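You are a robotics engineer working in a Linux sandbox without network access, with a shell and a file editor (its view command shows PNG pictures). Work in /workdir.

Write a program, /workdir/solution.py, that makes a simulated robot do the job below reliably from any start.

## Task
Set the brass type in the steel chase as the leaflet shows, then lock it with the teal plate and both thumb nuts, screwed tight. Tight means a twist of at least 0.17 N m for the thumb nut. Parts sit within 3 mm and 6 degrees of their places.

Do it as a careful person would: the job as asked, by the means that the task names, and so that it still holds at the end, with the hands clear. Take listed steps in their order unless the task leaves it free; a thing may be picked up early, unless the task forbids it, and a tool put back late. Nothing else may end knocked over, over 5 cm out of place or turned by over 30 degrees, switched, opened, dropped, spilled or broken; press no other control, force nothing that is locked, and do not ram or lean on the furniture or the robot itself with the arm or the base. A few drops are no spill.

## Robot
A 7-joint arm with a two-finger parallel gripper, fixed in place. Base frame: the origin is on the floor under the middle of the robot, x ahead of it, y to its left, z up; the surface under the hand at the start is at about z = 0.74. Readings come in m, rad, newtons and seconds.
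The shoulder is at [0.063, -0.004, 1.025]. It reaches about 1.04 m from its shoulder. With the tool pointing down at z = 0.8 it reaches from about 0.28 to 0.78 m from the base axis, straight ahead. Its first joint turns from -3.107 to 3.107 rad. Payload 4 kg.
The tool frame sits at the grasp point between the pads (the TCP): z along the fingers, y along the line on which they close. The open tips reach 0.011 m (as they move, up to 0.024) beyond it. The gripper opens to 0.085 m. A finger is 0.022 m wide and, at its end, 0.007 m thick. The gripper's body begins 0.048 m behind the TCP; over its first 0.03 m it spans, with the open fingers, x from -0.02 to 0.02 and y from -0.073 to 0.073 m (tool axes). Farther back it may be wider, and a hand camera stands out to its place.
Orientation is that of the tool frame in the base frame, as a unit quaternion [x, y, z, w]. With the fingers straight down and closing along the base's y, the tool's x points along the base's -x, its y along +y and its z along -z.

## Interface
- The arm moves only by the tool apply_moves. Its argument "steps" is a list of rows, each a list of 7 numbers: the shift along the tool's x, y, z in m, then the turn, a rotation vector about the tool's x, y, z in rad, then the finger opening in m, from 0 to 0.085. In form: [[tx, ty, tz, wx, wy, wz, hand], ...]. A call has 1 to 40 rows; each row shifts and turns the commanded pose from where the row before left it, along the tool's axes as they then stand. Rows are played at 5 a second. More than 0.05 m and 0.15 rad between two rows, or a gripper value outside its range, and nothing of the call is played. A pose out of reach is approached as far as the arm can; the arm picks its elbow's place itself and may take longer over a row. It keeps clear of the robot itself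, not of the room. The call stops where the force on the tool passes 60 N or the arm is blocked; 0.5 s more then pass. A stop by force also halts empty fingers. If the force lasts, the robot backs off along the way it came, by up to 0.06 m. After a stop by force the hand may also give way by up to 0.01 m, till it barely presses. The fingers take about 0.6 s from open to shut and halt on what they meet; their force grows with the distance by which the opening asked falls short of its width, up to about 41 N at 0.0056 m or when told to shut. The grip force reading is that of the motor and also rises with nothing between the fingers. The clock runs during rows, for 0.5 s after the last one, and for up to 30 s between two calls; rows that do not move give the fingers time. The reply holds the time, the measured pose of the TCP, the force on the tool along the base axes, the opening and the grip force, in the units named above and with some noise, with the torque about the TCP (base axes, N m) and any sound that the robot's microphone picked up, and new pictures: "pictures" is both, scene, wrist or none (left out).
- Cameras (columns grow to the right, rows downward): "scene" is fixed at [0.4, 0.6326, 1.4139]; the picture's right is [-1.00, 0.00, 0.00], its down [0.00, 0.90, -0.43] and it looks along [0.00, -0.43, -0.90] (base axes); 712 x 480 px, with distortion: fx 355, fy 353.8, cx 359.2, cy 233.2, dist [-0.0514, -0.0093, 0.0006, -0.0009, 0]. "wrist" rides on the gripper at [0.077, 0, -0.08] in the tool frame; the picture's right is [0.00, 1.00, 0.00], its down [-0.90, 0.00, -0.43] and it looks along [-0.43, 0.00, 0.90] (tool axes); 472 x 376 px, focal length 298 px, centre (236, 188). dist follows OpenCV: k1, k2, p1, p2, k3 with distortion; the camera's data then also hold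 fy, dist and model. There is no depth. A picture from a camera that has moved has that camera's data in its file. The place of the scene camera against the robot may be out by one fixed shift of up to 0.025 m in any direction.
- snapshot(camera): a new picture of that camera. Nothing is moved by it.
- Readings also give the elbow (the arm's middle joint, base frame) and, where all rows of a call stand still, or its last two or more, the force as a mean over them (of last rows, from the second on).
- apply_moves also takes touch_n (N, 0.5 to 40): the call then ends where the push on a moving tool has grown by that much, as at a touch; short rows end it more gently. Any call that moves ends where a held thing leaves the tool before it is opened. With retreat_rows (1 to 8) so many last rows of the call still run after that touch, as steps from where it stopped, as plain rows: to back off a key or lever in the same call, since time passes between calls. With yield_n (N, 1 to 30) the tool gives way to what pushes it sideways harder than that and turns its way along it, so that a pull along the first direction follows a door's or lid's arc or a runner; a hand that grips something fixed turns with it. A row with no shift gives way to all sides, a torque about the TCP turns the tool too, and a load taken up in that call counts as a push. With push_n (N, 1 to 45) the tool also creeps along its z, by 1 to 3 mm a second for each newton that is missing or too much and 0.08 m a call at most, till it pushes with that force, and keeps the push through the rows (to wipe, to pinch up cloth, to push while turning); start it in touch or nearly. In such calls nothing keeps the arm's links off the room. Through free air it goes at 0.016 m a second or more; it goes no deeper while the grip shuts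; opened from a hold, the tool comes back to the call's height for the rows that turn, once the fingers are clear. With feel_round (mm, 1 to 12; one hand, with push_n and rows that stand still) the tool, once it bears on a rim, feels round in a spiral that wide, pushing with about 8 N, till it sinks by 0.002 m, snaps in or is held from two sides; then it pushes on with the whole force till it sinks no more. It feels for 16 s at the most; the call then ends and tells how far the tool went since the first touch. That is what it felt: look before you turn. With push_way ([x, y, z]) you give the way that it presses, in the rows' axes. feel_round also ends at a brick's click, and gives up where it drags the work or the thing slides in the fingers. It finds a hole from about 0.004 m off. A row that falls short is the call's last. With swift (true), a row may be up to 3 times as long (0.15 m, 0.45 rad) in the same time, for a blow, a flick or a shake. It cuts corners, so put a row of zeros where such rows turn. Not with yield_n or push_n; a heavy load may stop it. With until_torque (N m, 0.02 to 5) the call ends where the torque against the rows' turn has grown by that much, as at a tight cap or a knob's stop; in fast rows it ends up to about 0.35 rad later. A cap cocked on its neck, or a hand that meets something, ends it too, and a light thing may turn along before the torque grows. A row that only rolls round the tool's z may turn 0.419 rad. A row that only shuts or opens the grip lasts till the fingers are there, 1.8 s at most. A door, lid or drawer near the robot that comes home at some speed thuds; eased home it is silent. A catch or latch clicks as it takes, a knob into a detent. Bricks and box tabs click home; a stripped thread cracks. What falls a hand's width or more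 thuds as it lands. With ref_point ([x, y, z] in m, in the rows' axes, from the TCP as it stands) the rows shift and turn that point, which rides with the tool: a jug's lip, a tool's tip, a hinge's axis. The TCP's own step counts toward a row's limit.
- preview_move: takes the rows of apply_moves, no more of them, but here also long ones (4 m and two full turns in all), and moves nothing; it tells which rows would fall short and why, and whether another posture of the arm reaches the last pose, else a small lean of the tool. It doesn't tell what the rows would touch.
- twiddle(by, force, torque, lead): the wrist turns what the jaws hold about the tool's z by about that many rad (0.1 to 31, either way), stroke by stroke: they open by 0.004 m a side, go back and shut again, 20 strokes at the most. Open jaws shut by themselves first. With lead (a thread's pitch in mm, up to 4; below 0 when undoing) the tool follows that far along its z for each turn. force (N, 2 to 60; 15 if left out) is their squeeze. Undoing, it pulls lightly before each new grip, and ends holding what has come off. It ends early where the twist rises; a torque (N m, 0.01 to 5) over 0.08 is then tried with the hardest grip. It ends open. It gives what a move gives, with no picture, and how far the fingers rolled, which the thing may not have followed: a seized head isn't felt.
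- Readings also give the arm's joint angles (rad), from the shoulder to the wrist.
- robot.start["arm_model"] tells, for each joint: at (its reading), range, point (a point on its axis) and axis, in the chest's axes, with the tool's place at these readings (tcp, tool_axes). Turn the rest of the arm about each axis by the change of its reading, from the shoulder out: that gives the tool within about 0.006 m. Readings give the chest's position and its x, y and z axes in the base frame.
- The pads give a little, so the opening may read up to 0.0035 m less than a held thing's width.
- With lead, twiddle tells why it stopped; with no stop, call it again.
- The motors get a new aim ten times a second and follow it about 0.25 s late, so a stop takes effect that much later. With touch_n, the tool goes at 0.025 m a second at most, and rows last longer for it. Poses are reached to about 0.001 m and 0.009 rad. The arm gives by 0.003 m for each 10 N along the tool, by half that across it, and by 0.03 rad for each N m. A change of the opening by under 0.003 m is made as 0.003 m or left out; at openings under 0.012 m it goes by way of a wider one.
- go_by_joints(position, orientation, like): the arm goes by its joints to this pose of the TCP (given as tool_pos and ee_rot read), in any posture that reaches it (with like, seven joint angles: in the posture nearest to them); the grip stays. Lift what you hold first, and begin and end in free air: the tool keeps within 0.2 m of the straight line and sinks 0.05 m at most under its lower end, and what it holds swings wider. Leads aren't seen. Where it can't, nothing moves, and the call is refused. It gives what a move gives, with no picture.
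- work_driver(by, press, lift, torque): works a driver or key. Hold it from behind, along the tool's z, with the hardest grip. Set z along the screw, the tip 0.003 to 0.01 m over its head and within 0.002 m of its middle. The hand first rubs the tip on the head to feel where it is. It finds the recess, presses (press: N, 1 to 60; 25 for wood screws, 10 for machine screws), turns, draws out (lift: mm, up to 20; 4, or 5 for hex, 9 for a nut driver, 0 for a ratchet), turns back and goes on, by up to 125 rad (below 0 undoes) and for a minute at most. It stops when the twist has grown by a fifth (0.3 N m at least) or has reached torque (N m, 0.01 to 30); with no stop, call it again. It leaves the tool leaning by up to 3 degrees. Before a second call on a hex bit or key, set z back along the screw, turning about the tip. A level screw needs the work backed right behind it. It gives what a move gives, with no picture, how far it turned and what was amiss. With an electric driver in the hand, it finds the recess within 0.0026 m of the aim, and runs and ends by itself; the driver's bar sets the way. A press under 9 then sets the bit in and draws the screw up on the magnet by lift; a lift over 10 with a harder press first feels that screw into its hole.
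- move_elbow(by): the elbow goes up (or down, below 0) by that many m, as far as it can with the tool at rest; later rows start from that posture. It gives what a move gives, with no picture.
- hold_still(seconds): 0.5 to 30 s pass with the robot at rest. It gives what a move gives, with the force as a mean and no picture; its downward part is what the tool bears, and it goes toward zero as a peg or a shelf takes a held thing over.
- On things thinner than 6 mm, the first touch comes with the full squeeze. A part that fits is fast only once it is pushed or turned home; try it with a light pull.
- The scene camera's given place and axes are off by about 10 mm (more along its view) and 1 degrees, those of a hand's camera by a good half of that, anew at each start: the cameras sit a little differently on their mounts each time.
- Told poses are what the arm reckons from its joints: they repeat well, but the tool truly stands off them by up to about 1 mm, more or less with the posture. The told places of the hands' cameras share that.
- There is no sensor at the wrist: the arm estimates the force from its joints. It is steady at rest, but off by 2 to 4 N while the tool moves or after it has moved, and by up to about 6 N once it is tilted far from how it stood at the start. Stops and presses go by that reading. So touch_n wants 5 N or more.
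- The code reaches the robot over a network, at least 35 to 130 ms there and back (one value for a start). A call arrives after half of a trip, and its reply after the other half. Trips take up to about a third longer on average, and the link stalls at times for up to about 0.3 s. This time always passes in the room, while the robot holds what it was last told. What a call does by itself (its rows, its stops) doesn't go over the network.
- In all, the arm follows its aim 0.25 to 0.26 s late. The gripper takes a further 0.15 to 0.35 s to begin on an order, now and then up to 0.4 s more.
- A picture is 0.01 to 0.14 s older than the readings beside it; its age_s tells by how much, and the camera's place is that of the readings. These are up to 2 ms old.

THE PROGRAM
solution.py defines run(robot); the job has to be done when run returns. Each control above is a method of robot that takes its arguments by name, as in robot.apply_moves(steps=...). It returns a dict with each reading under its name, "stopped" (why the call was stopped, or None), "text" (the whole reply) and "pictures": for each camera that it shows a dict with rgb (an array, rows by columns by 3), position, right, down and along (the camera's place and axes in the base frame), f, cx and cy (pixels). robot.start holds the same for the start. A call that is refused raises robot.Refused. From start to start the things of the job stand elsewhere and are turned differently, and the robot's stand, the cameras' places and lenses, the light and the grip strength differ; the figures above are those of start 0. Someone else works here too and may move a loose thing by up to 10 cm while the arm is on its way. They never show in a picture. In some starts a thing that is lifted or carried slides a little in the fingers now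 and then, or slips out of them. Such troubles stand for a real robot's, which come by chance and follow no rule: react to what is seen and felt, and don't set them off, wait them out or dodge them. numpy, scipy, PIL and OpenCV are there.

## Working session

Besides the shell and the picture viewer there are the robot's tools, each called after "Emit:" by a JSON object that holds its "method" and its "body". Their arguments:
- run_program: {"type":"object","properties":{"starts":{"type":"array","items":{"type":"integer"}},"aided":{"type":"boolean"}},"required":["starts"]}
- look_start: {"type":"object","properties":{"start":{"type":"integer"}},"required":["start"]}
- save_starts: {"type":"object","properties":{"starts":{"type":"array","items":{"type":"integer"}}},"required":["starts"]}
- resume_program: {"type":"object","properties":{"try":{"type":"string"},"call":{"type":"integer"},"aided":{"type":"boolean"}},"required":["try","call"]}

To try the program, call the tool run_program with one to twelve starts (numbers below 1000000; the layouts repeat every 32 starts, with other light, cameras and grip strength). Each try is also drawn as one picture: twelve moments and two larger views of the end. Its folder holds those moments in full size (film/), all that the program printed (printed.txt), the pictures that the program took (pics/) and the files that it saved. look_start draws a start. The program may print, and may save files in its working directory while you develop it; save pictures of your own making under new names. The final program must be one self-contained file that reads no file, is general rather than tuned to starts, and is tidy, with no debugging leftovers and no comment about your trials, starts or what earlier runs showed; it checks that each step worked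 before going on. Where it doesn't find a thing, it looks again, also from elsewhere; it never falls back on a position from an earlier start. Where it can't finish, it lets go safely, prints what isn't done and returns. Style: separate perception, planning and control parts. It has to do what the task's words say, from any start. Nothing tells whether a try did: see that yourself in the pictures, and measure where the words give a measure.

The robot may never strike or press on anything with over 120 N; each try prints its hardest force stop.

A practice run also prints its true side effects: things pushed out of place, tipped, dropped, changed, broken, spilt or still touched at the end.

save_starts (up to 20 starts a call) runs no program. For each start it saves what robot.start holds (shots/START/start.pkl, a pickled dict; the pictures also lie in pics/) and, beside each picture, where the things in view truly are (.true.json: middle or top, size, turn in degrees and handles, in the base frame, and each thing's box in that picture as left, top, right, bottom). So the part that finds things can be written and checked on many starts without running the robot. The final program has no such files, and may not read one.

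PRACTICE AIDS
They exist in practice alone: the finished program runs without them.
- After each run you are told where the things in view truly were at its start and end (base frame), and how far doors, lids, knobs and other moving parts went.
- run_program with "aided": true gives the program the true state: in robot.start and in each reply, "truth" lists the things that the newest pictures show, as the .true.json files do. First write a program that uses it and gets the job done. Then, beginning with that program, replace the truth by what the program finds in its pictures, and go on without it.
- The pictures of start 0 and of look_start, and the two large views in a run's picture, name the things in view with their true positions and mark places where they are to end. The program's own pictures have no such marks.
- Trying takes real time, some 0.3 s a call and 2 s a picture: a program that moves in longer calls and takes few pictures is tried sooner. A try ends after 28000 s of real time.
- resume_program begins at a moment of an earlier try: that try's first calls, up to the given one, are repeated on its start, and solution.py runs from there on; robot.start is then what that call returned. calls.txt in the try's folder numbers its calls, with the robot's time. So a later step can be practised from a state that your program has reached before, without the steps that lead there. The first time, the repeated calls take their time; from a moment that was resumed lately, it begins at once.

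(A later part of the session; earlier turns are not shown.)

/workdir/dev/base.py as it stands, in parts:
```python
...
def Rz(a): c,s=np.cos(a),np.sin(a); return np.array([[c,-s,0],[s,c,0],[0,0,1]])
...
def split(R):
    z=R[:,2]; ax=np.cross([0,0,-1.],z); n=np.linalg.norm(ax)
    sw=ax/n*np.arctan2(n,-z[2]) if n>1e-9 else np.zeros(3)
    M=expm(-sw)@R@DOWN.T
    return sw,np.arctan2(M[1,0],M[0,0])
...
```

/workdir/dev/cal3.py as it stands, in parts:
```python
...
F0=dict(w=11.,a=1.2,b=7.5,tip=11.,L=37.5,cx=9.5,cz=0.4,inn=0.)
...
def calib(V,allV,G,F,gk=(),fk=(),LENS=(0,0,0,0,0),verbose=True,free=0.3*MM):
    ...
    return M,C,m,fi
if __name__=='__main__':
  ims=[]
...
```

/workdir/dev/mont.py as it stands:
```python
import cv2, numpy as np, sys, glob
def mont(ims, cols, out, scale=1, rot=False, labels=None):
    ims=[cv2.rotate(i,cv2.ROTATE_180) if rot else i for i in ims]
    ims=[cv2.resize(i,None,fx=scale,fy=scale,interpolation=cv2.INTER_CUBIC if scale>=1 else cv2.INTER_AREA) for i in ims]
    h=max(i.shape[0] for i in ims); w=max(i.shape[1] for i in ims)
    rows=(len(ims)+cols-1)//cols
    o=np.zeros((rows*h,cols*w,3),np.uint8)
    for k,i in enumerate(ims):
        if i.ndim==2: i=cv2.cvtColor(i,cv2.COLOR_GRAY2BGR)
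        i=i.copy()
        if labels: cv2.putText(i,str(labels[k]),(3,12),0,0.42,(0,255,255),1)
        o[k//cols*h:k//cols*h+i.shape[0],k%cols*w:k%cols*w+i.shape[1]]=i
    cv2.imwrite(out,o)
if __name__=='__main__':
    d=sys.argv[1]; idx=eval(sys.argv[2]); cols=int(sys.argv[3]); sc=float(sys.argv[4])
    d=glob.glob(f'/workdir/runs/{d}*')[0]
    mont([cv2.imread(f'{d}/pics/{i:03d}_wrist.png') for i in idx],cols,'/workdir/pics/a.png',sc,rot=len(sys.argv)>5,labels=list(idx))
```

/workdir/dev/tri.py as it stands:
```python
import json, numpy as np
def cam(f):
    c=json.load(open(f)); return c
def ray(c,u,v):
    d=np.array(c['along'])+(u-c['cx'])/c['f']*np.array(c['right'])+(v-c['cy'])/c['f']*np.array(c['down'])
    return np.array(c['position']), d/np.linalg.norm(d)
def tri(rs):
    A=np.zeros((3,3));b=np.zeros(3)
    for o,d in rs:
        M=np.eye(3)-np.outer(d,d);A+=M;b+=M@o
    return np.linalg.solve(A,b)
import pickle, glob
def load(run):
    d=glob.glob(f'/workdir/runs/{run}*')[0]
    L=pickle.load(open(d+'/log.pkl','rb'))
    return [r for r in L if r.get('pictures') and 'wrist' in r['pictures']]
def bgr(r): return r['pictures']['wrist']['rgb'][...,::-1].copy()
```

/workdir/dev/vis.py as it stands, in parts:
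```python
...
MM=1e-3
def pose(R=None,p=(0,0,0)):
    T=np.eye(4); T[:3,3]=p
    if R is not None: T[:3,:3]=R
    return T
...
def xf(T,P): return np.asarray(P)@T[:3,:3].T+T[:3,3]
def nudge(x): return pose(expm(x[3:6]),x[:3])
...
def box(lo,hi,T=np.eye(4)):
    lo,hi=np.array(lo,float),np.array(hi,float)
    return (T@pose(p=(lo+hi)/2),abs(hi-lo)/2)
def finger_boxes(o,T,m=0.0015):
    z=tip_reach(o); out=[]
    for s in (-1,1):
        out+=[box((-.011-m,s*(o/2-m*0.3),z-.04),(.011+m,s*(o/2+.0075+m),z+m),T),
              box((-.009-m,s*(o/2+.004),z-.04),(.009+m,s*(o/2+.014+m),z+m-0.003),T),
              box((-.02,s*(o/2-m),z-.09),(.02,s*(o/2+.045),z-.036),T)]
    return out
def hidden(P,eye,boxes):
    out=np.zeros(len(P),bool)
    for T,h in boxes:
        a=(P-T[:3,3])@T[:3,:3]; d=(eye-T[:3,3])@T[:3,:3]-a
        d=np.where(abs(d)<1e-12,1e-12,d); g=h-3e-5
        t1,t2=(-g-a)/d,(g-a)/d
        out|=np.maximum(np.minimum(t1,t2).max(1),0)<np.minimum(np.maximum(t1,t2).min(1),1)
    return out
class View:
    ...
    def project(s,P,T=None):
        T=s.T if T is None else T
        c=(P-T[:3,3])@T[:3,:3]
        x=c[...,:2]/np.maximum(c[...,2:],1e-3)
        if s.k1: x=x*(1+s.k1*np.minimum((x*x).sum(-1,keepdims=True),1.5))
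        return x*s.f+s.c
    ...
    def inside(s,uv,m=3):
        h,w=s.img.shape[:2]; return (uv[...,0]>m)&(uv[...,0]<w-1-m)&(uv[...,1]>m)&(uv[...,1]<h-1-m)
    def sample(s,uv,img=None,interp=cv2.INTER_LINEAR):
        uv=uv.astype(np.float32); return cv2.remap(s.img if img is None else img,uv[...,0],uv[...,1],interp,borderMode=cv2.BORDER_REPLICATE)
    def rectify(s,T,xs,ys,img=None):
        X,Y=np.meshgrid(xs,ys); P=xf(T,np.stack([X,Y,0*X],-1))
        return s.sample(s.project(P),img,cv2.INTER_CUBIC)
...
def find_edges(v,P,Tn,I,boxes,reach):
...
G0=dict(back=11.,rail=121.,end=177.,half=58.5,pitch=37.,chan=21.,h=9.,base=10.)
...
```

View /workdir/pics/a.png

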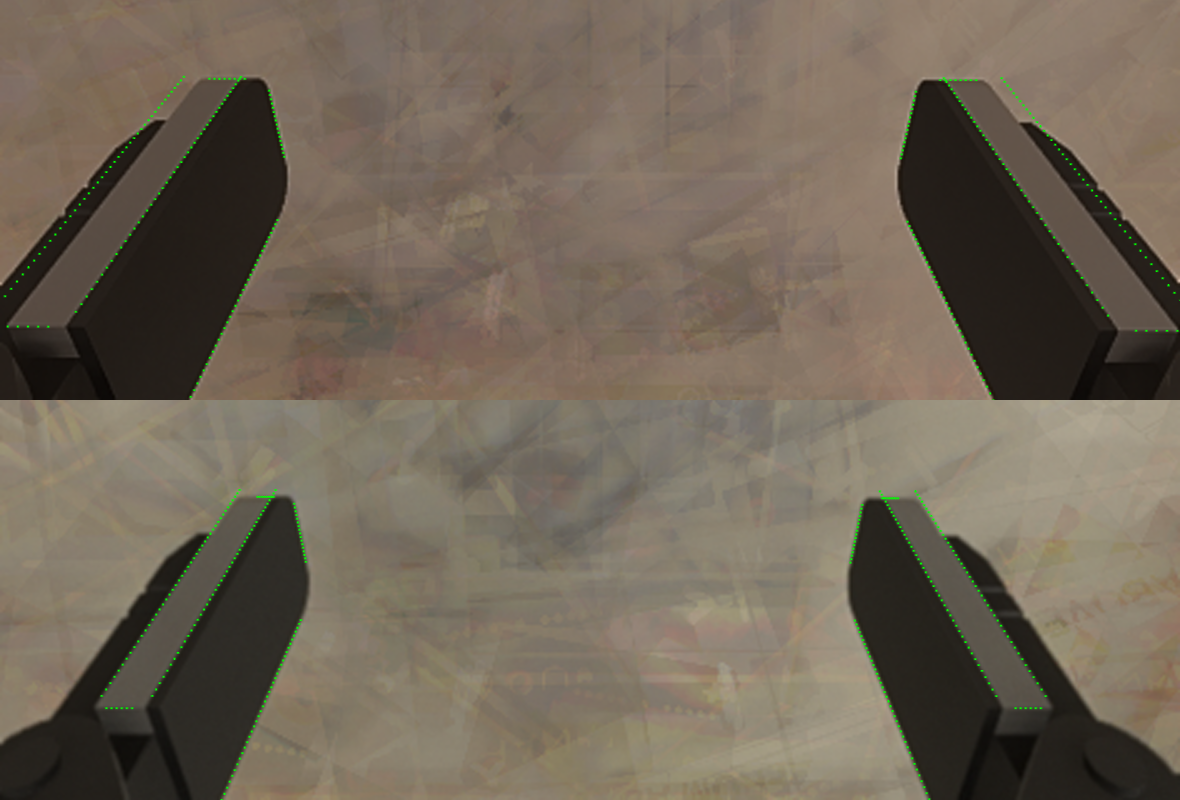

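```bash
cd /workdir/dev; cat > cal4.py <<'EOF'
from cal3 import *
G=dict(back=11.,rail=121.7,end=178.7,half=58.9,pitch=37.3,chan=21.2,h=9.,base=10.5)
F=dict(w=11.,a=0.7,b=6.2,tip=11.5,L=37.5,cx=9.5,cz=1.2,inn=-0.4)
import cal3; cal3.F0.update(F)
for s in (0,2,6,13):
    A=[View(r) for r in load(f'007_start{s}') if r['tag'] in('chase','survey')]; V=[v for v in A if v.tag=='chase']
    M,C,m,fi=calib(V,A,G,F,list(G),['a','b','L','cz','tip','inn'],(0,0,0,0,0))
EOF
python3 cal4.py
```

```text
mount [-9.908  0.418 11.673] [ 0.092 -0.369 -0.015] f [298. 298.] [235.5 187.5] -0.0 chase [611.894 153.1   751.385] [  0.051   0.11  -90.061] med 0.166 0.081
{'back': 11.16, 'rail': 122.56, 'end': 180.1, 'half': 59.27, 'pitch': 37.55, 'chan': 21.51, 'h': 9.19, 'base': 14.82} {'w': 11.0, 'a': 0.89, 'b': 5.89, 'tip': 10.95, 'L': 37.37, 'cx': 9.5, 'cz': 1.69, 'inn': -0.37}
mount [0.606 0.683 3.52 ] [ 0.067  0.442 -0.224] f [298. 298.] [235.5 187.5] -0.0 chase [562.171 252.53  750.248] [ -0.001   0.078 -90.092] med 0.197 0.084
{'back': 11.6, 'rail': 122.15, 'end': 179.1, 'half': 59.21, 'pitch': 37.42, 'chan': 21.21, 'h': 8.53, 'base': 9.94} {'w': 11.0, 'a': 0.55, 'b': 5.65, 'tip': 12.74, 'L': 37.33, 'cx': 9.5, 'cz': 1.88, 'inn': -0.54}
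mount [-3.779 -0.031 14.258] [-0.001  0.188  0.023] f [298. 298.] [235.5 187.5] 0.0 chase [511.736 102.166 750.993] [  0.106   0.197 -90.175] med 0.193 0.066
{'back': 11.37, 'rail': 121.72, 'end': 178.99, 'half': 58.87, 'pitch': 37.31, 'chan': 21.52, 'h': 8.35, 'base': 12.21} {'w': 11.0, 'a': 0.5, 'b': 5.59, 'tip': 12.42, 'L': 37.23, 'cx': 9.5, 'cz': 1.93, 'inn': -0.51}
mount [-1.404 -1.391 -3.364] [-0.28  -0.085  0.267] f [298. 298.] [235.5 187.5] -0.0 chase [611.656 102.491 750.958] [ -0.114   0.127 -89.939] med 0.152 0.056
{'back': 11.17, 'rail': 121.92, 'end': 179.08, 'half': 59.18, 'pitch': 37.39, 'chan': 20.9, 'h': 8.93, 'base': 8.07} {'w': 11.0, 'a': 0.91, 'b': 5.9, 'tip': 12.65, 'L': 37.37, 'cx': 9.5, 'cz': 1.82, 'inn': -0.4}
```

```bash
cd /workdir/dev; cat > cal5.py <<'EOF'
from cal3 import *
import cal3, vis
G=dict(back=11.15,rail=121.8,end=178.8,half=59.,pitch=37.33,chan=21.2,h=9.,base=10.5)
F=dict(w=11.,a=0.8,b=5.85,tip=12,L=37.4,cx=9.5,cz=1.8,inn=-0.42)
cal3.F0.update(F); vis.G0.update(G)
out={}
for s in (0,2,6,13):
    A=[View(r) for r in load(f'007_start{s}') if r['tag'] in('chase','survey')]; V=[v for v in A if v.tag=='chase']
    M,C,m,fi=calib(V,A,G,F,[],[],(1,0,0,0,0))
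    out[s]=(M,float(m.f[0]),C)
pickle.dump(out,open('cal007.pkl','wb'))
ims=[]
names=['letter k','letter n','letter a','letter h','letter t','heart','letter u','letter o','letter y','leaf','star']
for nm in names+['border']:
    k=0
    for s in (0,13,2,6):
        for r in load(f'007_start{s}'):
            t=r['tag']
            if isinstance(t,dict) and t['name']==nm+' die' and t['tilt']==0 and k<2:
                v=View(r,out[s][0]); v.f=out[s][1]
                T=pose(Rz(np.radians(t['yaw'])),[*t['centre'][:2],t['foot_top_z'][1]])
                xs=(np.arange(240)-119.5)*.1*MM
                if nm=='border': xs=xs*2.5
                im=v.rectify(T,xs,-xs)[...,::-1].clip(0,255).astype(np.uint8).copy()
                for g in range(0,240,20): im[g,::4]=im[::4,g]=(255,100,0)
                ims.append(im); k+=1
mont(ims,6,'/workdir/pics/a.png')
for s in (0,2,6,13):
    S={t['name']+str(t['centre']):t for r in load(f'007_start{s}') for t in r['truth'] if 'die' not in t['name'] and 'spacer' not in t['name'] and 'shirt' not in t['name']}
    for t in S.values(): print(s,{k:v for k,v in t.items() if k!='box'})
EOF
python3 cal5.py
```

```text
mount [-9.674  0.451 12.328] [ 0.012 -0.383 -0.01 ] f [300.1 300.1] [235.5 187.5] 0.0 chase [611.833 152.709 750.907] [  0.03    0.126 -90.065] med 0.174 0.108
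mount [1.323 0.727 1.761] [ 0.024  0.423 -0.211] f [300.7 300.7] [235.5 187.5] 0.0 chase [562.158 252.517 750.658] [ -0.049   0.042 -90.075] med 0.23 0.133
mount [-3.149 -0.096 12.816] [0.033 0.213 0.005] f [300.8 300.8] [235.5 187.5] 0.0 chase [511.741 102.316 750.257] [ -0.072   0.048 -90.147] med 0.296 0.151
mount [-1.447 -1.404 -4.057] [-0.277 -0.079  0.265] f [298.4 298.4] [235.5 187.5] -0.0 chase [611.631 102.357 751.597] [ -0.088   0.066 -89.924] med 0.204 0.096
```

View /workdir/pics/a.png

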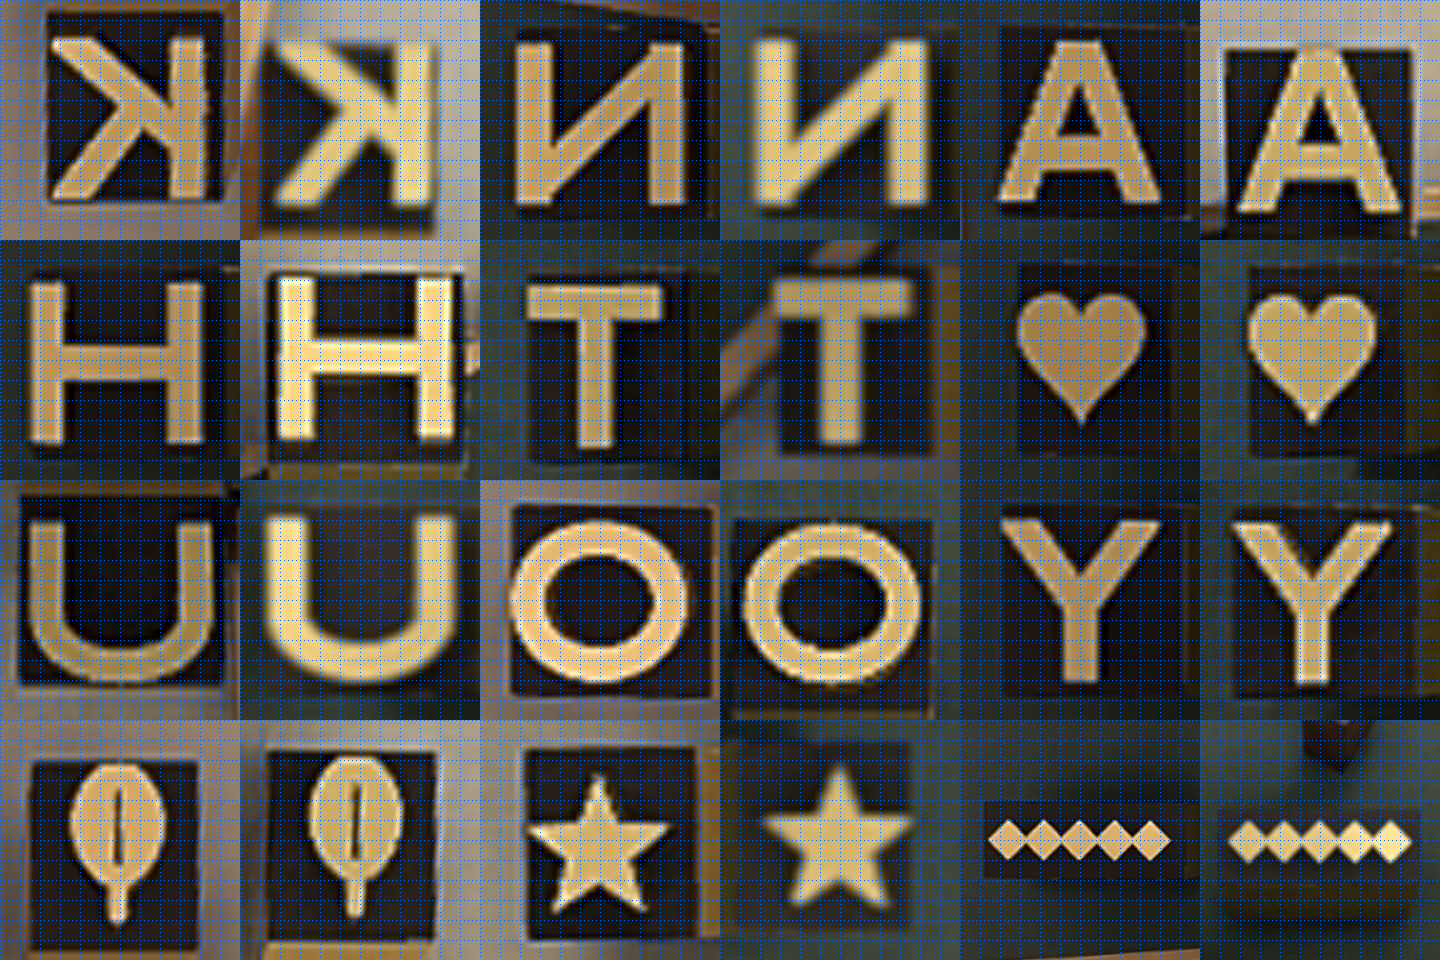

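```bash
cd /workdir/dev; cat >> vis.py <<'EOF'
def views007(s):
    M,f,C=pickle.load(open('/workdir/dev/cal007.pkl','rb'))[s]; V=[View(r,M) for r in load(f'007_start{s}')]
    for v in V: v.f=f
    return V,C
def crop(v,p,half=0.03,size=240):
    c=v.project(np.array(p)); r=half*v.f/((np.array(p)-v.eye)@v.T[:3,2]); k=2*r/size
    A=np.array([[k,0,c[0]-r+k/2],[0,k,c[1]-r+k/2]])
    im=cv2.warpAffine(v.rgb[...,::-1],A,(size,size),flags=cv2.INTER_CUBIC|cv2.WARP_INVERSE_MAP)
    def pen(P,col=(0,255,0)):
        for u in (v.project(P)-A[:,2])/k:
            if abs(u).max()<5000: cv2.circle(im,(int(u[0]*16),int(u[1]*16)),6,col,-1,cv2.LINE_AA,4)
    return im,pen
def seeing(V,p,m=25):
    p=np.array(p); return sorted([v for v in V if v.inside(v.project(p),m) and not hidden(p[None],v.eye,finger_boxes(v.opening,v.tool,.006))[0]],key=lambda v:np.linalg.norm(v.eye-p))
def circle(r,z,c=(0,0),n=40):
    a=np.arange(n)*2*np.pi/n; return np.c_[c[0]+r*np.cos(a),c[1]+r*np.sin(a),z+0*a]
EOF
cat > m1.py <<'EOF'
from vis import *
V,C=views007(0); ims=[]
for p,h in (([0.757,-0.204,0.748],.075),([0.559,-0.325,0.749],.022),([0.713,-0.304,0.75],.022)):
    ims+=[crop(v,p,h,300)[0] for v in seeing(V,p)[:4 if h>.05 else 3]]
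V,C=views007(13)
for sy in (-1,1):
  p=xf(C,[.1615,sy*.0368,.009])
  for v in seeing(V,p)[:4]:
    im,pen=crop(v,p,.016,300); pen(xf(C,circle(.003,0,(.1615,sy*.0368),16))); pen(xf(C,circle(.003,.018,(.1615,sy*.0368),16)),(0,0,255)); ims.append(im)
mont(ims,6,'/workdir/pics/a.png')
EOF
python3 m1.py
```

```text
(no output)
```

View /workdir/pics/a.png

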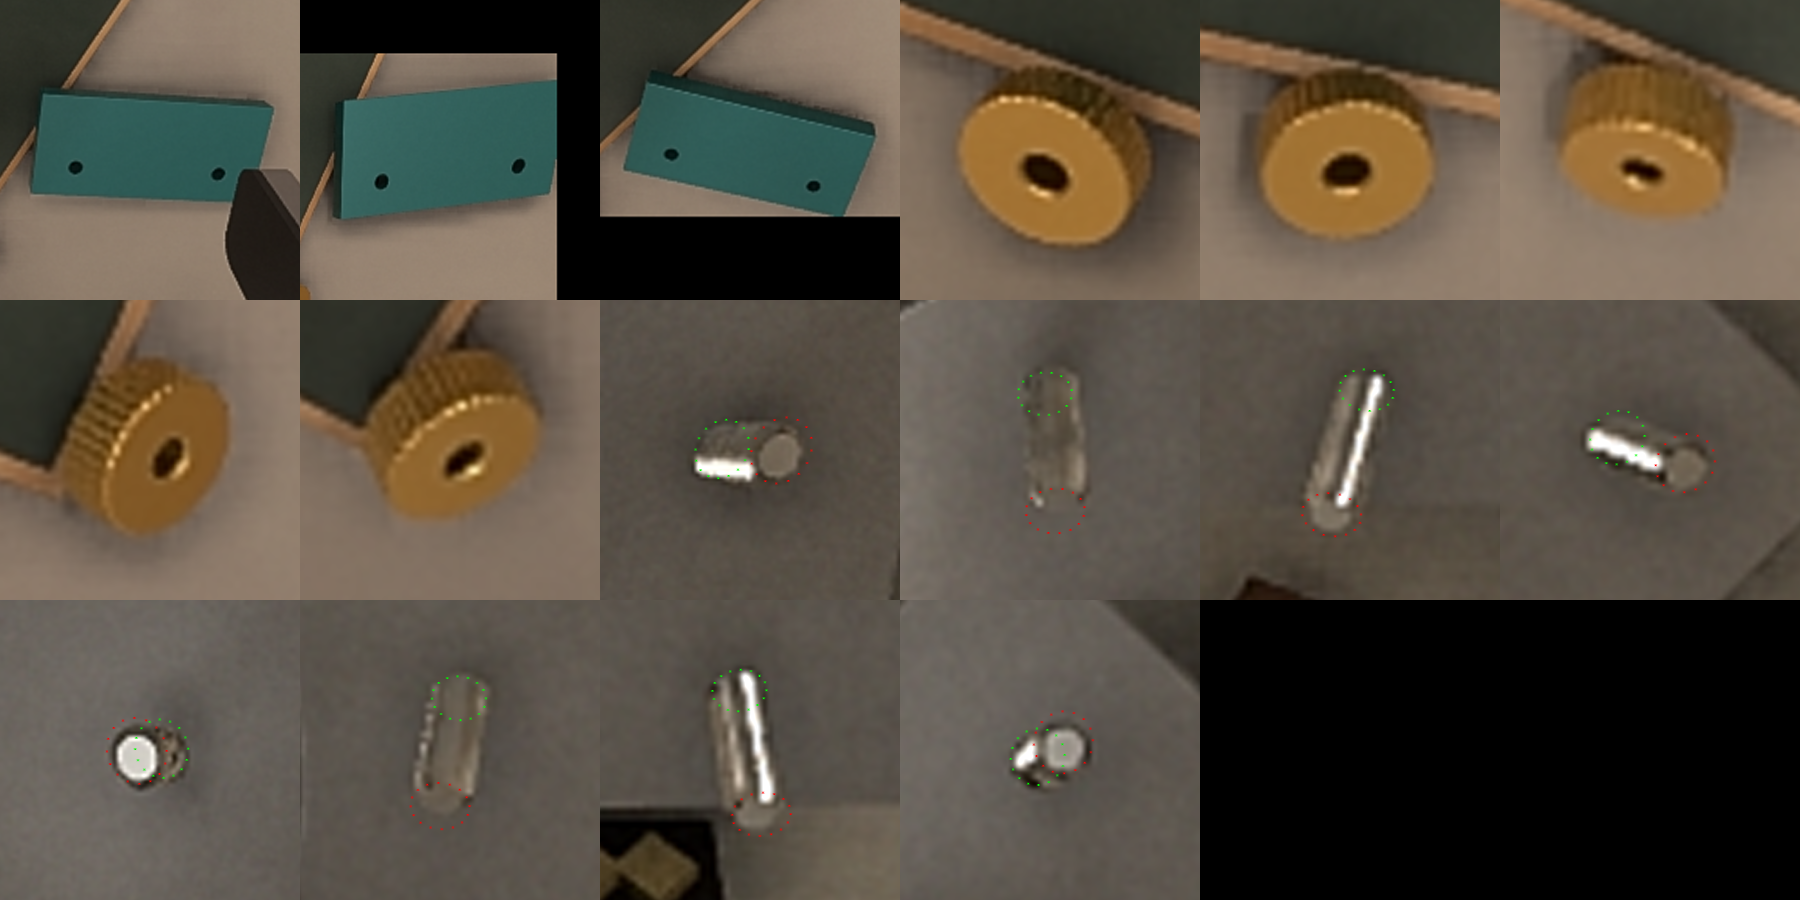

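```bash
cd /workdir/dev; cat > shapefit.py <<'EOF'
from vis import *
def mirror(h): return h+[(-x,y) for x,y in h[::-1] if x]
def half_turn(h): return h+[(-x,-y) for x,y in h]
def arc(cx,cy,a,b,t0,t1,n): return [(cx+a*np.cos(t),cy+b*np.sin(t)) for t in np.radians(np.linspace(t0,t1,n))]
# name: (params, function -> loops)
GL={
'K':([7.7,4.2,3.7,1.5,-2.7,1.4,-.4,4.1,-1,1.8],lambda a,b,c,d,e,f,g,h,i,j:[[(a,-8),(a,8),(b,8),(b,d),(-c,8),(-a,8),(i,j),(-a,-8),(-h,-8),(f,g),(b,e),(b,-8)]]),
'N':([8.5,5,2.7,5],lambda a,b,c,d:[half_turn([(a,-8),(a,8),(d,8),(-b,-c),(-b,8),(-a,8)][1:]+[(-a,-8)][:0])[:0] or [(a,-8),(a,8),(d,8),(-b,-c),(-b,8),(-a,8),(-a,-8),(-d,-8),(b,c),(b,-8)]]),
'A':([8.3,2,4.6,3.3,-4.8,2.1,-1.6,3.3],lambda a,b,c,d,e,f,g,h:[mirror([(d,e),(c,-8),(a,-8),(b,8)]),[(-f,g),(0,h),(f,g)]]),
'H':([8.6,5.2,1.7],lambda a,b,c:[mirror([(b,-c),(b,-8),(a,-8),(a,8),(b,8),(b,c)])]),
'T':([6.7,1.7,4.6],lambda a,b,c:[mirror([(b,-8),(b,c),(a,c),(a,8),])]),
'heart':([6.5,3.1,3.1,3.5,-6.8,1.2,2.6,-2.8],lambda a,cx,cy,r,t,s,mx,my:[mirror([(0,t),(mx,my)]+arc(cx,cy,a-cx,r,-35,150,7)+[(0,cy+s)])]),
'U':([9.2,5.8,-1,4.6],lambda a,b,c,d:[arc(0,c,a,8+c,180,360,11)+[(a,8),(b,8)]+arc(0,c,b,d+c,360,180,9)+[(-b,8),(-a,8)]]),
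'O':([9,5.6,4.6],lambda a,b,c:[arc(0,0,a,8,0,340,18),arc(0,0,b,c,340,0,18)]),
'Y':([8,4.2,1.7,-1,2.2],lambda a,b,c,d,e:[mirror([(c,-8),(c,d),(a,8),(b,8),(0,e)])]),
'leaf':([4.7,6.3,2,.9,-8],lambda a,b,c,d,e:[[(d,e)]+arc(0,c,a,b,-79,259,14)+[(-d,e)]]),
'star':([7.8,3.1,-.7],lambda a,b,c:[[((b,a)[k%2==0]*np.cos(t),c+(b,a)[k%2==0]*np.sin(t)) for k,t in enumerate(np.radians(90+36*np.arange(10)))]]),
'border':([8.9,5,5],lambda p,a,b:[half_turn([(2*p+a,0)]+[q for k in (2,1,0,-1,-2) for q in ((k*p,b),((k-.5)*p,b*(1-p/2/a)))][:-1])]),
}
W=dict(K=18,N=19.6,A=19.6,H=20,T=16,heart=16,U=21.5,O=21,Y=19,leaf=17.5,star=17.6,border=52,spacer=13.6)
def box_lines(w,d,z0,z1):
    c=[(-w/2,-d/2),(w/2,-d/2),(w/2,d/2),(-w/2,d/2)]
    return [((*c[i-1],z),(*c[i],z)) for z in (z1,z0) for i in range(4)]+[((*p,z0),(*p,z1)) for p in c]
def pts(lines,cnt):
    P,T,I=[],[],[]
    for k,((a,b),n) in enumerate(zip(lines,cnt)):
        a,b=np.array(a)*MM,np.array(b)*MM; L=np.linalg.norm(b-a); m=min(.8*MM,L/4) if L>3.5*MM else L*.2
        t=(m+(np.arange(n)+.5)/n*(L-2*m))/L; P.append(a+t[:,None]*(b-a)); T.append(np.tile((b-a)/L,(n,1))); I+=[k]*n
    return np.vstack(P),np.vstack(T),np.array(I)
def model(name,p):
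    w,d,h,dy=p[:4]; lines=box_lines(w,d,-23,-h) if name!='spacer' else box_lines(w,d,-17-h,0)
    B=((-w/2,-d/2,-23),(w/2,d/2,-h)) if name!='spacer' else ((-w/2,-d/2,-17-h),(w/2,d/2,0))
    if name!='spacer':
        for loop in GL[name][1](*p[4:]): lines+=[((loop[i-1][0],loop[i-1][1]+dy,0),(loop[i][0],loop[i][1]+dy,0)) for i in range(len(loop))]
    return lines,np.array(B)*MM
def short(n): return n.split()[1].upper() if n.startswith('letter') else n.split()[0]
if __name__=='__main__':
  import json
  data={s:views007(s)[0] for s in (0,2,6,13)}
  if len(sys.argv)>1:
    for V in data.values():
        for v in V: v.img=((v.img/255)**float(sys.argv[1])*255*1.5).astype(np.float32)
  poses={}
  for name in W:
    inst=[]
    for s,V in data.items():
        for v in V:
            t=v.tag
            if isinstance(t,dict) and short(t['name'])==name and t['tilt']==0:
                T=pose(Rz(np.radians(t['yaw'])),[*t['centre'][:2],t['foot_top_z'][1]]); inst.append([s,T,seeing(V,T[:3,3])[:4]])
    p=np.array([W[name],20,3,0]+(GL[name][0] if name in GL else []),float); p0=p.copy()
    cnt=[max(1,int(np.linalg.norm(np.subtract(a,b))/1.2)) for a,b in model(name,p)[0]]
    for it,reach in enumerate((4,3,3,2,2,2,2)):
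        lines,B=model(name,p); P,Tn,I=pts(lines,cnt); dP=[(pts(model(name,p+d)[0],cnt)[0]-P)/.01 for d in np.eye(len(p))*.01]
        rows=[];R=[];Wt=[]
        for k,(s,T,V) in enumerate(inst):
            for j,v in enumerate(V):
                e=find_edges(v,xf(T,P),Tn@T[:3,:3].T,I,[box(*B,T)],reach)
                if e is None: continue
                idx,uv,n,w=e; f=lambda Q:((v.project(Q)-uv)*n).sum(1); r=f(xf(T,P[idx])); J=np.zeros((len(r),len(p)+4*len(inst)))
                for a,d in enumerate(dP): J[:,a]=(f(xf(T,P[idx]+d[idx]*.01))-r)/.01
                for a,b in enumerate((0,1,2,5)): J[:,len(p)+4*k+a]=(f(xf(T@nudge(np.eye(6)[b]*1e-5),P[idx]))-r)/.01
                rows.append(J);R.append(r);Wt.append(w*(1 if s in (0,13) else .25)*(1 if j==0 else .4))
        J,r,w=np.vstack(rows),np.concatenate(R),np.concatenate(Wt); y=np.zeros(J.shape[1]); pr=np.full(len(y),1e-3); pr[:len(p)]=.3 if it>1 else 1e6
        for _ in range(5):
            ww=w/(1+((r+J@y)/(reach/5))**2); y=-np.linalg.solve(J.T@(J*ww[:,None])+np.diag(pr),J.T@(ww*r))
        p+=y[:len(p)]
        for k,i in enumerate(inst): d=y[len(p)+4*k:][:4]*MM; i[1]=i[1]@nudge([*d[:3],0,0,d[3]])
    print(name,len(inst),p.round(2),np.median(abs(r[w>.2])).round(2),'z',np.round([i[1][2,3]*1000 for i in inst[:6]],1))
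    poses[name]=[(i[0],i[1]) for i in inst]
  pickle.dump(poses,open('poses007.pkl','wb'))
EOF
python3 shapefit.py 1.8;  python3 shapefit.py
```

```text
K 3 [18.2  19.7   2.6   0.04  7.76  4.34  3.49  1.27 -3.02  1.62 -0.81  3.84 -1.2   1.23] 0.22 z [762.  761.7 760.9]
N 3 [19.7  19.43  2.49  0.07  8.39  5.1   2.63  5.78] 0.21 z [767.4 767.4 767.4]
A 4 [19.16 19.44  2.52  0.05  8.29  2.11  4.7   3.48 -4.72  2.13 -1.31  4.32] 0.28 z [768.  766.9 766.6 768. ]
H 4 [20.36 19.6   2.3  -0.06  8.67  5.33  1.67] 0.19 z [767.1 767.7 767.5 768.8]
T 2 [16.04 19.38  2.4  -0.08  6.66  1.69  4.67] 0.25 z [764.4 767.6]
heart 4 [15.67 19.42  2.43 -0.26  6.34  3.09  2.85  4.12 -6.06  1.43  1.89 -3.57] 0.31 z [767.9 767.5 768.1 769.4]
U 2 [21.37 17.78  2.3  -1.02  9.24  5.85 -0.87  3.48] 0.28 z [766.2 760.1]
O 2 [20.44 19.72  2.11  0.04  8.91  5.51  4.79] 0.3 z [762.  768.3]
Y 4 [18.56 19.73  2.37 -0.02  8.27  4.21  1.64 -0.99  2.26] 0.33 z [767.3 767.9 767.8 770.5]
leaf 4 [17.07 19.45  2.33  0.04  4.55  6.37  1.91  0.84 -7.87] 0.35 z [763.8 761.  760.9 761.8]
star 3 [17.57 19.38  2.45  0.09  7.89  3.33 -0.61] 0.29 z [769.1 767.5 762.7]
border 3 [52.07 19.76  2.82  0.07  8.94  5.15  5.16] 0.27 z [767.8 768.  768.3]
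spacer 16 [13.63 19.54  2.67  0.  ] 0.31 z [764.7 764.6 757.1 758.8 764.  764. ]
K 3 [18.14 19.62  2.54  0.05  7.82  4.23  3.39  1.46 -3.13  1.63 -0.94  3.75 -1.39  1.17] 0.22 z [761.9 761.7 761. ]
N 3 [19.72 19.44  2.41  0.06  8.45  5.05  2.41  5.63] 0.21 z [767.4 767.5 767.3]
A 4 [19.16 19.37  2.49  0.01  8.38  2.17  4.64  3.43 -4.79  2.   -1.22  4.21] 0.27 z [767.9 766.9 766.6 768. ]
H 4 [20.42 19.6   2.15 -0.05  8.78  5.23  1.75] 0.24 z [767.1 767.7 767.4 768.8]
T 2 [15.88 19.41  2.16 -0.08  6.68  1.75  4.56] 0.31 z [764.1 767.7]
heart 4 [15.75 19.37  2.32 -0.33  6.45  3.06  2.87  4.22 -6.24  1.01  1.96 -3.47] 0.33 z [767.8 767.4 768.4 769.4]
U 2 [21.23 18.45  1.96 -0.68  9.35  5.69 -0.48  3.29] 0.36 z [766.7 760.8]
O 2 [20.44 19.64  2.06  0.03  8.98  5.45  4.74] 0.31 z [762.  768.2]
Y 4 [18.53 19.74  2.32  0.01  8.35  4.16  1.69 -1.05  2.33] 0.35 z [767.1 767.8 767.8 770.5]
leaf 4 [16.98 19.38  2.22  0.05  4.65  6.43  1.94  0.9  -7.89] 0.35 z [763.6 760.8 760.7 761.8]
star 3 [17.49 19.31  2.27  0.08  8.31  3.5  -0.62] 0.27 z [768.9 767.7 762.5]
border 3 [52.06 19.65  2.79  0.03  8.94  5.29  5.3 ] 0.34 z [767.7 768.  768.2]
spacer 16 [13.68 19.56  2.5   0.  ] 0.29 z [764.6 764.5 756.9 758.7 764.  764. ]
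```

```bash
cd /workdir/dev; cat > col.py <<'EOF'
from shapefit import *
poses=pickle.load(open('poses007.pkl','rb'))
def feats(rgb,ref):
    L=np.log(rgb+4.)-np.log(ref+4.); return np.stack([L[...,0]-L[...,1],L[...,1]-L[...,2],L[...,1]],-1)
if __name__=='__main__':
  for s in (0,2,6,13):
    V,C=views007(s); S={}
    def add(k,v,P):
        uv=v.project(P); ok=v.inside(uv)&~hidden(P,v.eye,finger_boxes(v.opening,v.tool,.004))
        if ok.any(): S.setdefault(k,[]).append(v.sample(uv[ok][None],cv2.GaussianBlur(v.img,(0,0),.7))[0])
    g=np.stack(np.meshgrid(np.linspace(-1,1,4),np.linspace(-1,1,4)),-1).reshape(-1,2)
    for v in V:
        add('table',v,xf(C,np.c_[g*[.08,.015]+[.08,-.11],-.011+0*g[:,0]])); add('chase',v,xf(C,np.c_[g*[.08,.04]+[.09,0],0*g[:,0]]))
        for name,L in poses.items():
            for s_,T in L:
                if s_!=s or np.linalg.norm(v.eye-T[:3,3])>.3: continue
                w=W[name]/2*MM; e=xf(inv(T),v.eye); e/=np.linalg.norm(e); where='mat' if T[2,3]>(.762 if name=='spacer' else .7655) else 'tab'
                if name=='spacer': add('wood top',v,xf(T,np.c_[g*.004,0*g[:,0]]))
                if name in('heart','star'): add('glyph',v,xf(T,np.c_[g*.001,0*g[:,0]])); add('black',v,xf(T,np.array([[.0055,-.008,-.003],[-.0055,-.008,-.003]]))) if name=='heart' else 0
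                if abs(e[0])>.4: add(('wood side ' if name=='spacer' else 'side ')+where,v,xf(T,np.c_[np.sign(e[0])*w+0*g[:,0],g*.005+[0,-.012]]))
                if where=='mat' and name in'YNA': add('mat',v,xf(T,np.array([[e[0]*.04,e[1]*.04,-.023]])))
    ref=np.median(np.vstack(S['table']),0); print(s,ref)
    for k in sorted(S):
        F=feats(np.vstack(S[k]),ref); print('  %-14s'%k,*[np.percentile(F[:,j],[5,50,95]).round(2) for j in range(3)])
EOF
python3 col.py
```

```text
0 [149.006 128.582 110.656]
  black          [0.03 0.07 0.1 ] [0.03 0.05 0.09] [-1.57 -1.38 -1.21]
  chase          [-0.06 -0.04 -0.01] [-0.12 -0.1  -0.05] [-0.76 -0.12  0.12]
  glyph          [0.06 0.08 0.1 ] [0.31 0.35 0.39] [-0.01  0.24  0.27]
  mat            [-0.2  -0.17  0.09] [0.02 0.04 0.37] [-1.41 -0.9  -0.61]
  side mat       [0.05 0.09 0.21] [0.6  0.75 0.91] [-1.43 -1.15 -0.76]
  side tab       [0.19 0.2  0.22] [0.55 0.61 0.7 ] [-0.57 -0.46 -0.37]
  table          [-0.01  0.    0.01] [-0.01  0.    0.01] [-0.16  0.    0.1 ]
  wood side mat  [0.27 0.32 0.33] [0.2  0.25 0.26] [-1.21 -1.16 -1.07]
  wood side tab  [0.19 0.31 0.34] [0.15 0.25 0.31] [-1.71 -1.41 -1.23]
  wood top       [0.25 0.3  0.33] [0.12 0.19 0.26] [-0.82 -0.58 -0.4 ]
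2 [172.731 161.975 141.198]
  black          [0.01 0.05 0.08] [-0.01  0.03  0.11] [-1.28 -1.01 -0.67]
  chase          [-0.06 -0.04 -0.02] [-0.11 -0.09 -0.06] [-0.89 -0.2   0.11]
  glyph          [-0.06  0.    0.09] [-0.12  0.29  0.36] [0.12 0.37 0.44]
  mat            [-0.21 -0.18  0.04] [0.02 0.05 0.08] [-1.29 -0.86 -0.52]
  side mat       [0.04 0.1  0.25] [0.57 0.7  0.81] [-1.47 -1.06 -0.51]
  side tab       [0.17 0.18 0.39] [0.54 0.61 1.02] [-0.96 -0.18 -0.02]
  table          [-0.01 -0.    0.01] [-0.01  0.    0.01] [-0.13  0.    0.12]
  wood side mat  [0.28 0.34 0.36] [0.27 0.36 0.42] [-2.14 -1.69 -1.41]
  wood side tab  [0.14 0.33 0.37] [0.09 0.28 0.36] [-1.82 -1.48 -0.88]
  wood top       [0.24 0.31 0.35] [0.11 0.21 0.28] [-0.84 -0.63 -0.41]
6 [132.592 123.159 108.297]
  black          [-0.    0.08  0.13] [-0.01  0.03  0.15] [-1.56 -1.16 -0.38]
  chase          [-0.06 -0.05 -0.03] [-0.13 -0.11 -0.07] [-0.65  0.    0.3 ]
  glyph          [-0.02  0.08  0.12] [0.2  0.33 0.39] [-0.09  0.24  0.65]
  mat            [-0.22 -0.17  0.07] [-0.    0.05  0.35] [-1.26 -0.92 -0.53]
  side mat       [0.03 0.09 0.2 ] [0.51 0.69 0.79] [-1.23 -0.98 -0.28]
  side tab       [0.19 0.2  0.26] [0.57 0.66 0.79] [-0.75 -0.48 -0.28]
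  table          [-0.02 -0.    0.23] [-0.02 -0.    0.13] [-0.62  0.    0.21]
  wood side mat  [0.29 0.34 0.37] [0.32 0.36 0.4 ] [-1.38 -1.33 -1.2 ]
  wood side tab  [0.13 0.33 0.41] [0.1 0.3 0.5] [-1.74 -1.43 -1.2 ]
  wood top       [0.26 0.3  0.34] [0.13 0.19 0.27] [-0.78 -0.58 -0.35]
13 [129.487 116.     96.931]
  black          [-0.    0.06  0.1 ] [0.04 0.06 0.12] [-1.33 -1.26 -1.02]
  chase          [-0.05 -0.03 -0.01] [-0.11 -0.09 -0.05] [-0.74 -0.27  0.13]
  glyph          [0.05 0.07 0.08] [0.29 0.33 0.36] [0.28 0.37 0.55]
  mat            [-0.22 -0.17  0.07] [-0.    0.03  0.23] [-1.14 -0.65  0.06]
  side mat       [0.04 0.11 0.24] [0.56 0.71 0.89] [-1.35 -0.92  0.11]
  side tab       [0.18 0.2  0.31] [0.54 0.64 0.85] [-0.57 -0.3  -0.24]
  table          [-0.02 -0.    0.01] [-0.01 -0.    0.01] [-0.23  0.    0.25]
  wood side mat  [0.31 0.36 0.42] [0.32 0.39 0.48] [-1.9  -1.52 -1.39]
  wood side tab  [0.25 0.32 0.36] [0.2  0.28 0.34] [-1.61 -1.22 -1.11]
  wood top       [0.25 0.31 0.34] [0.14 0.22 0.29] [-0.92 -0.76 -0.59]
```

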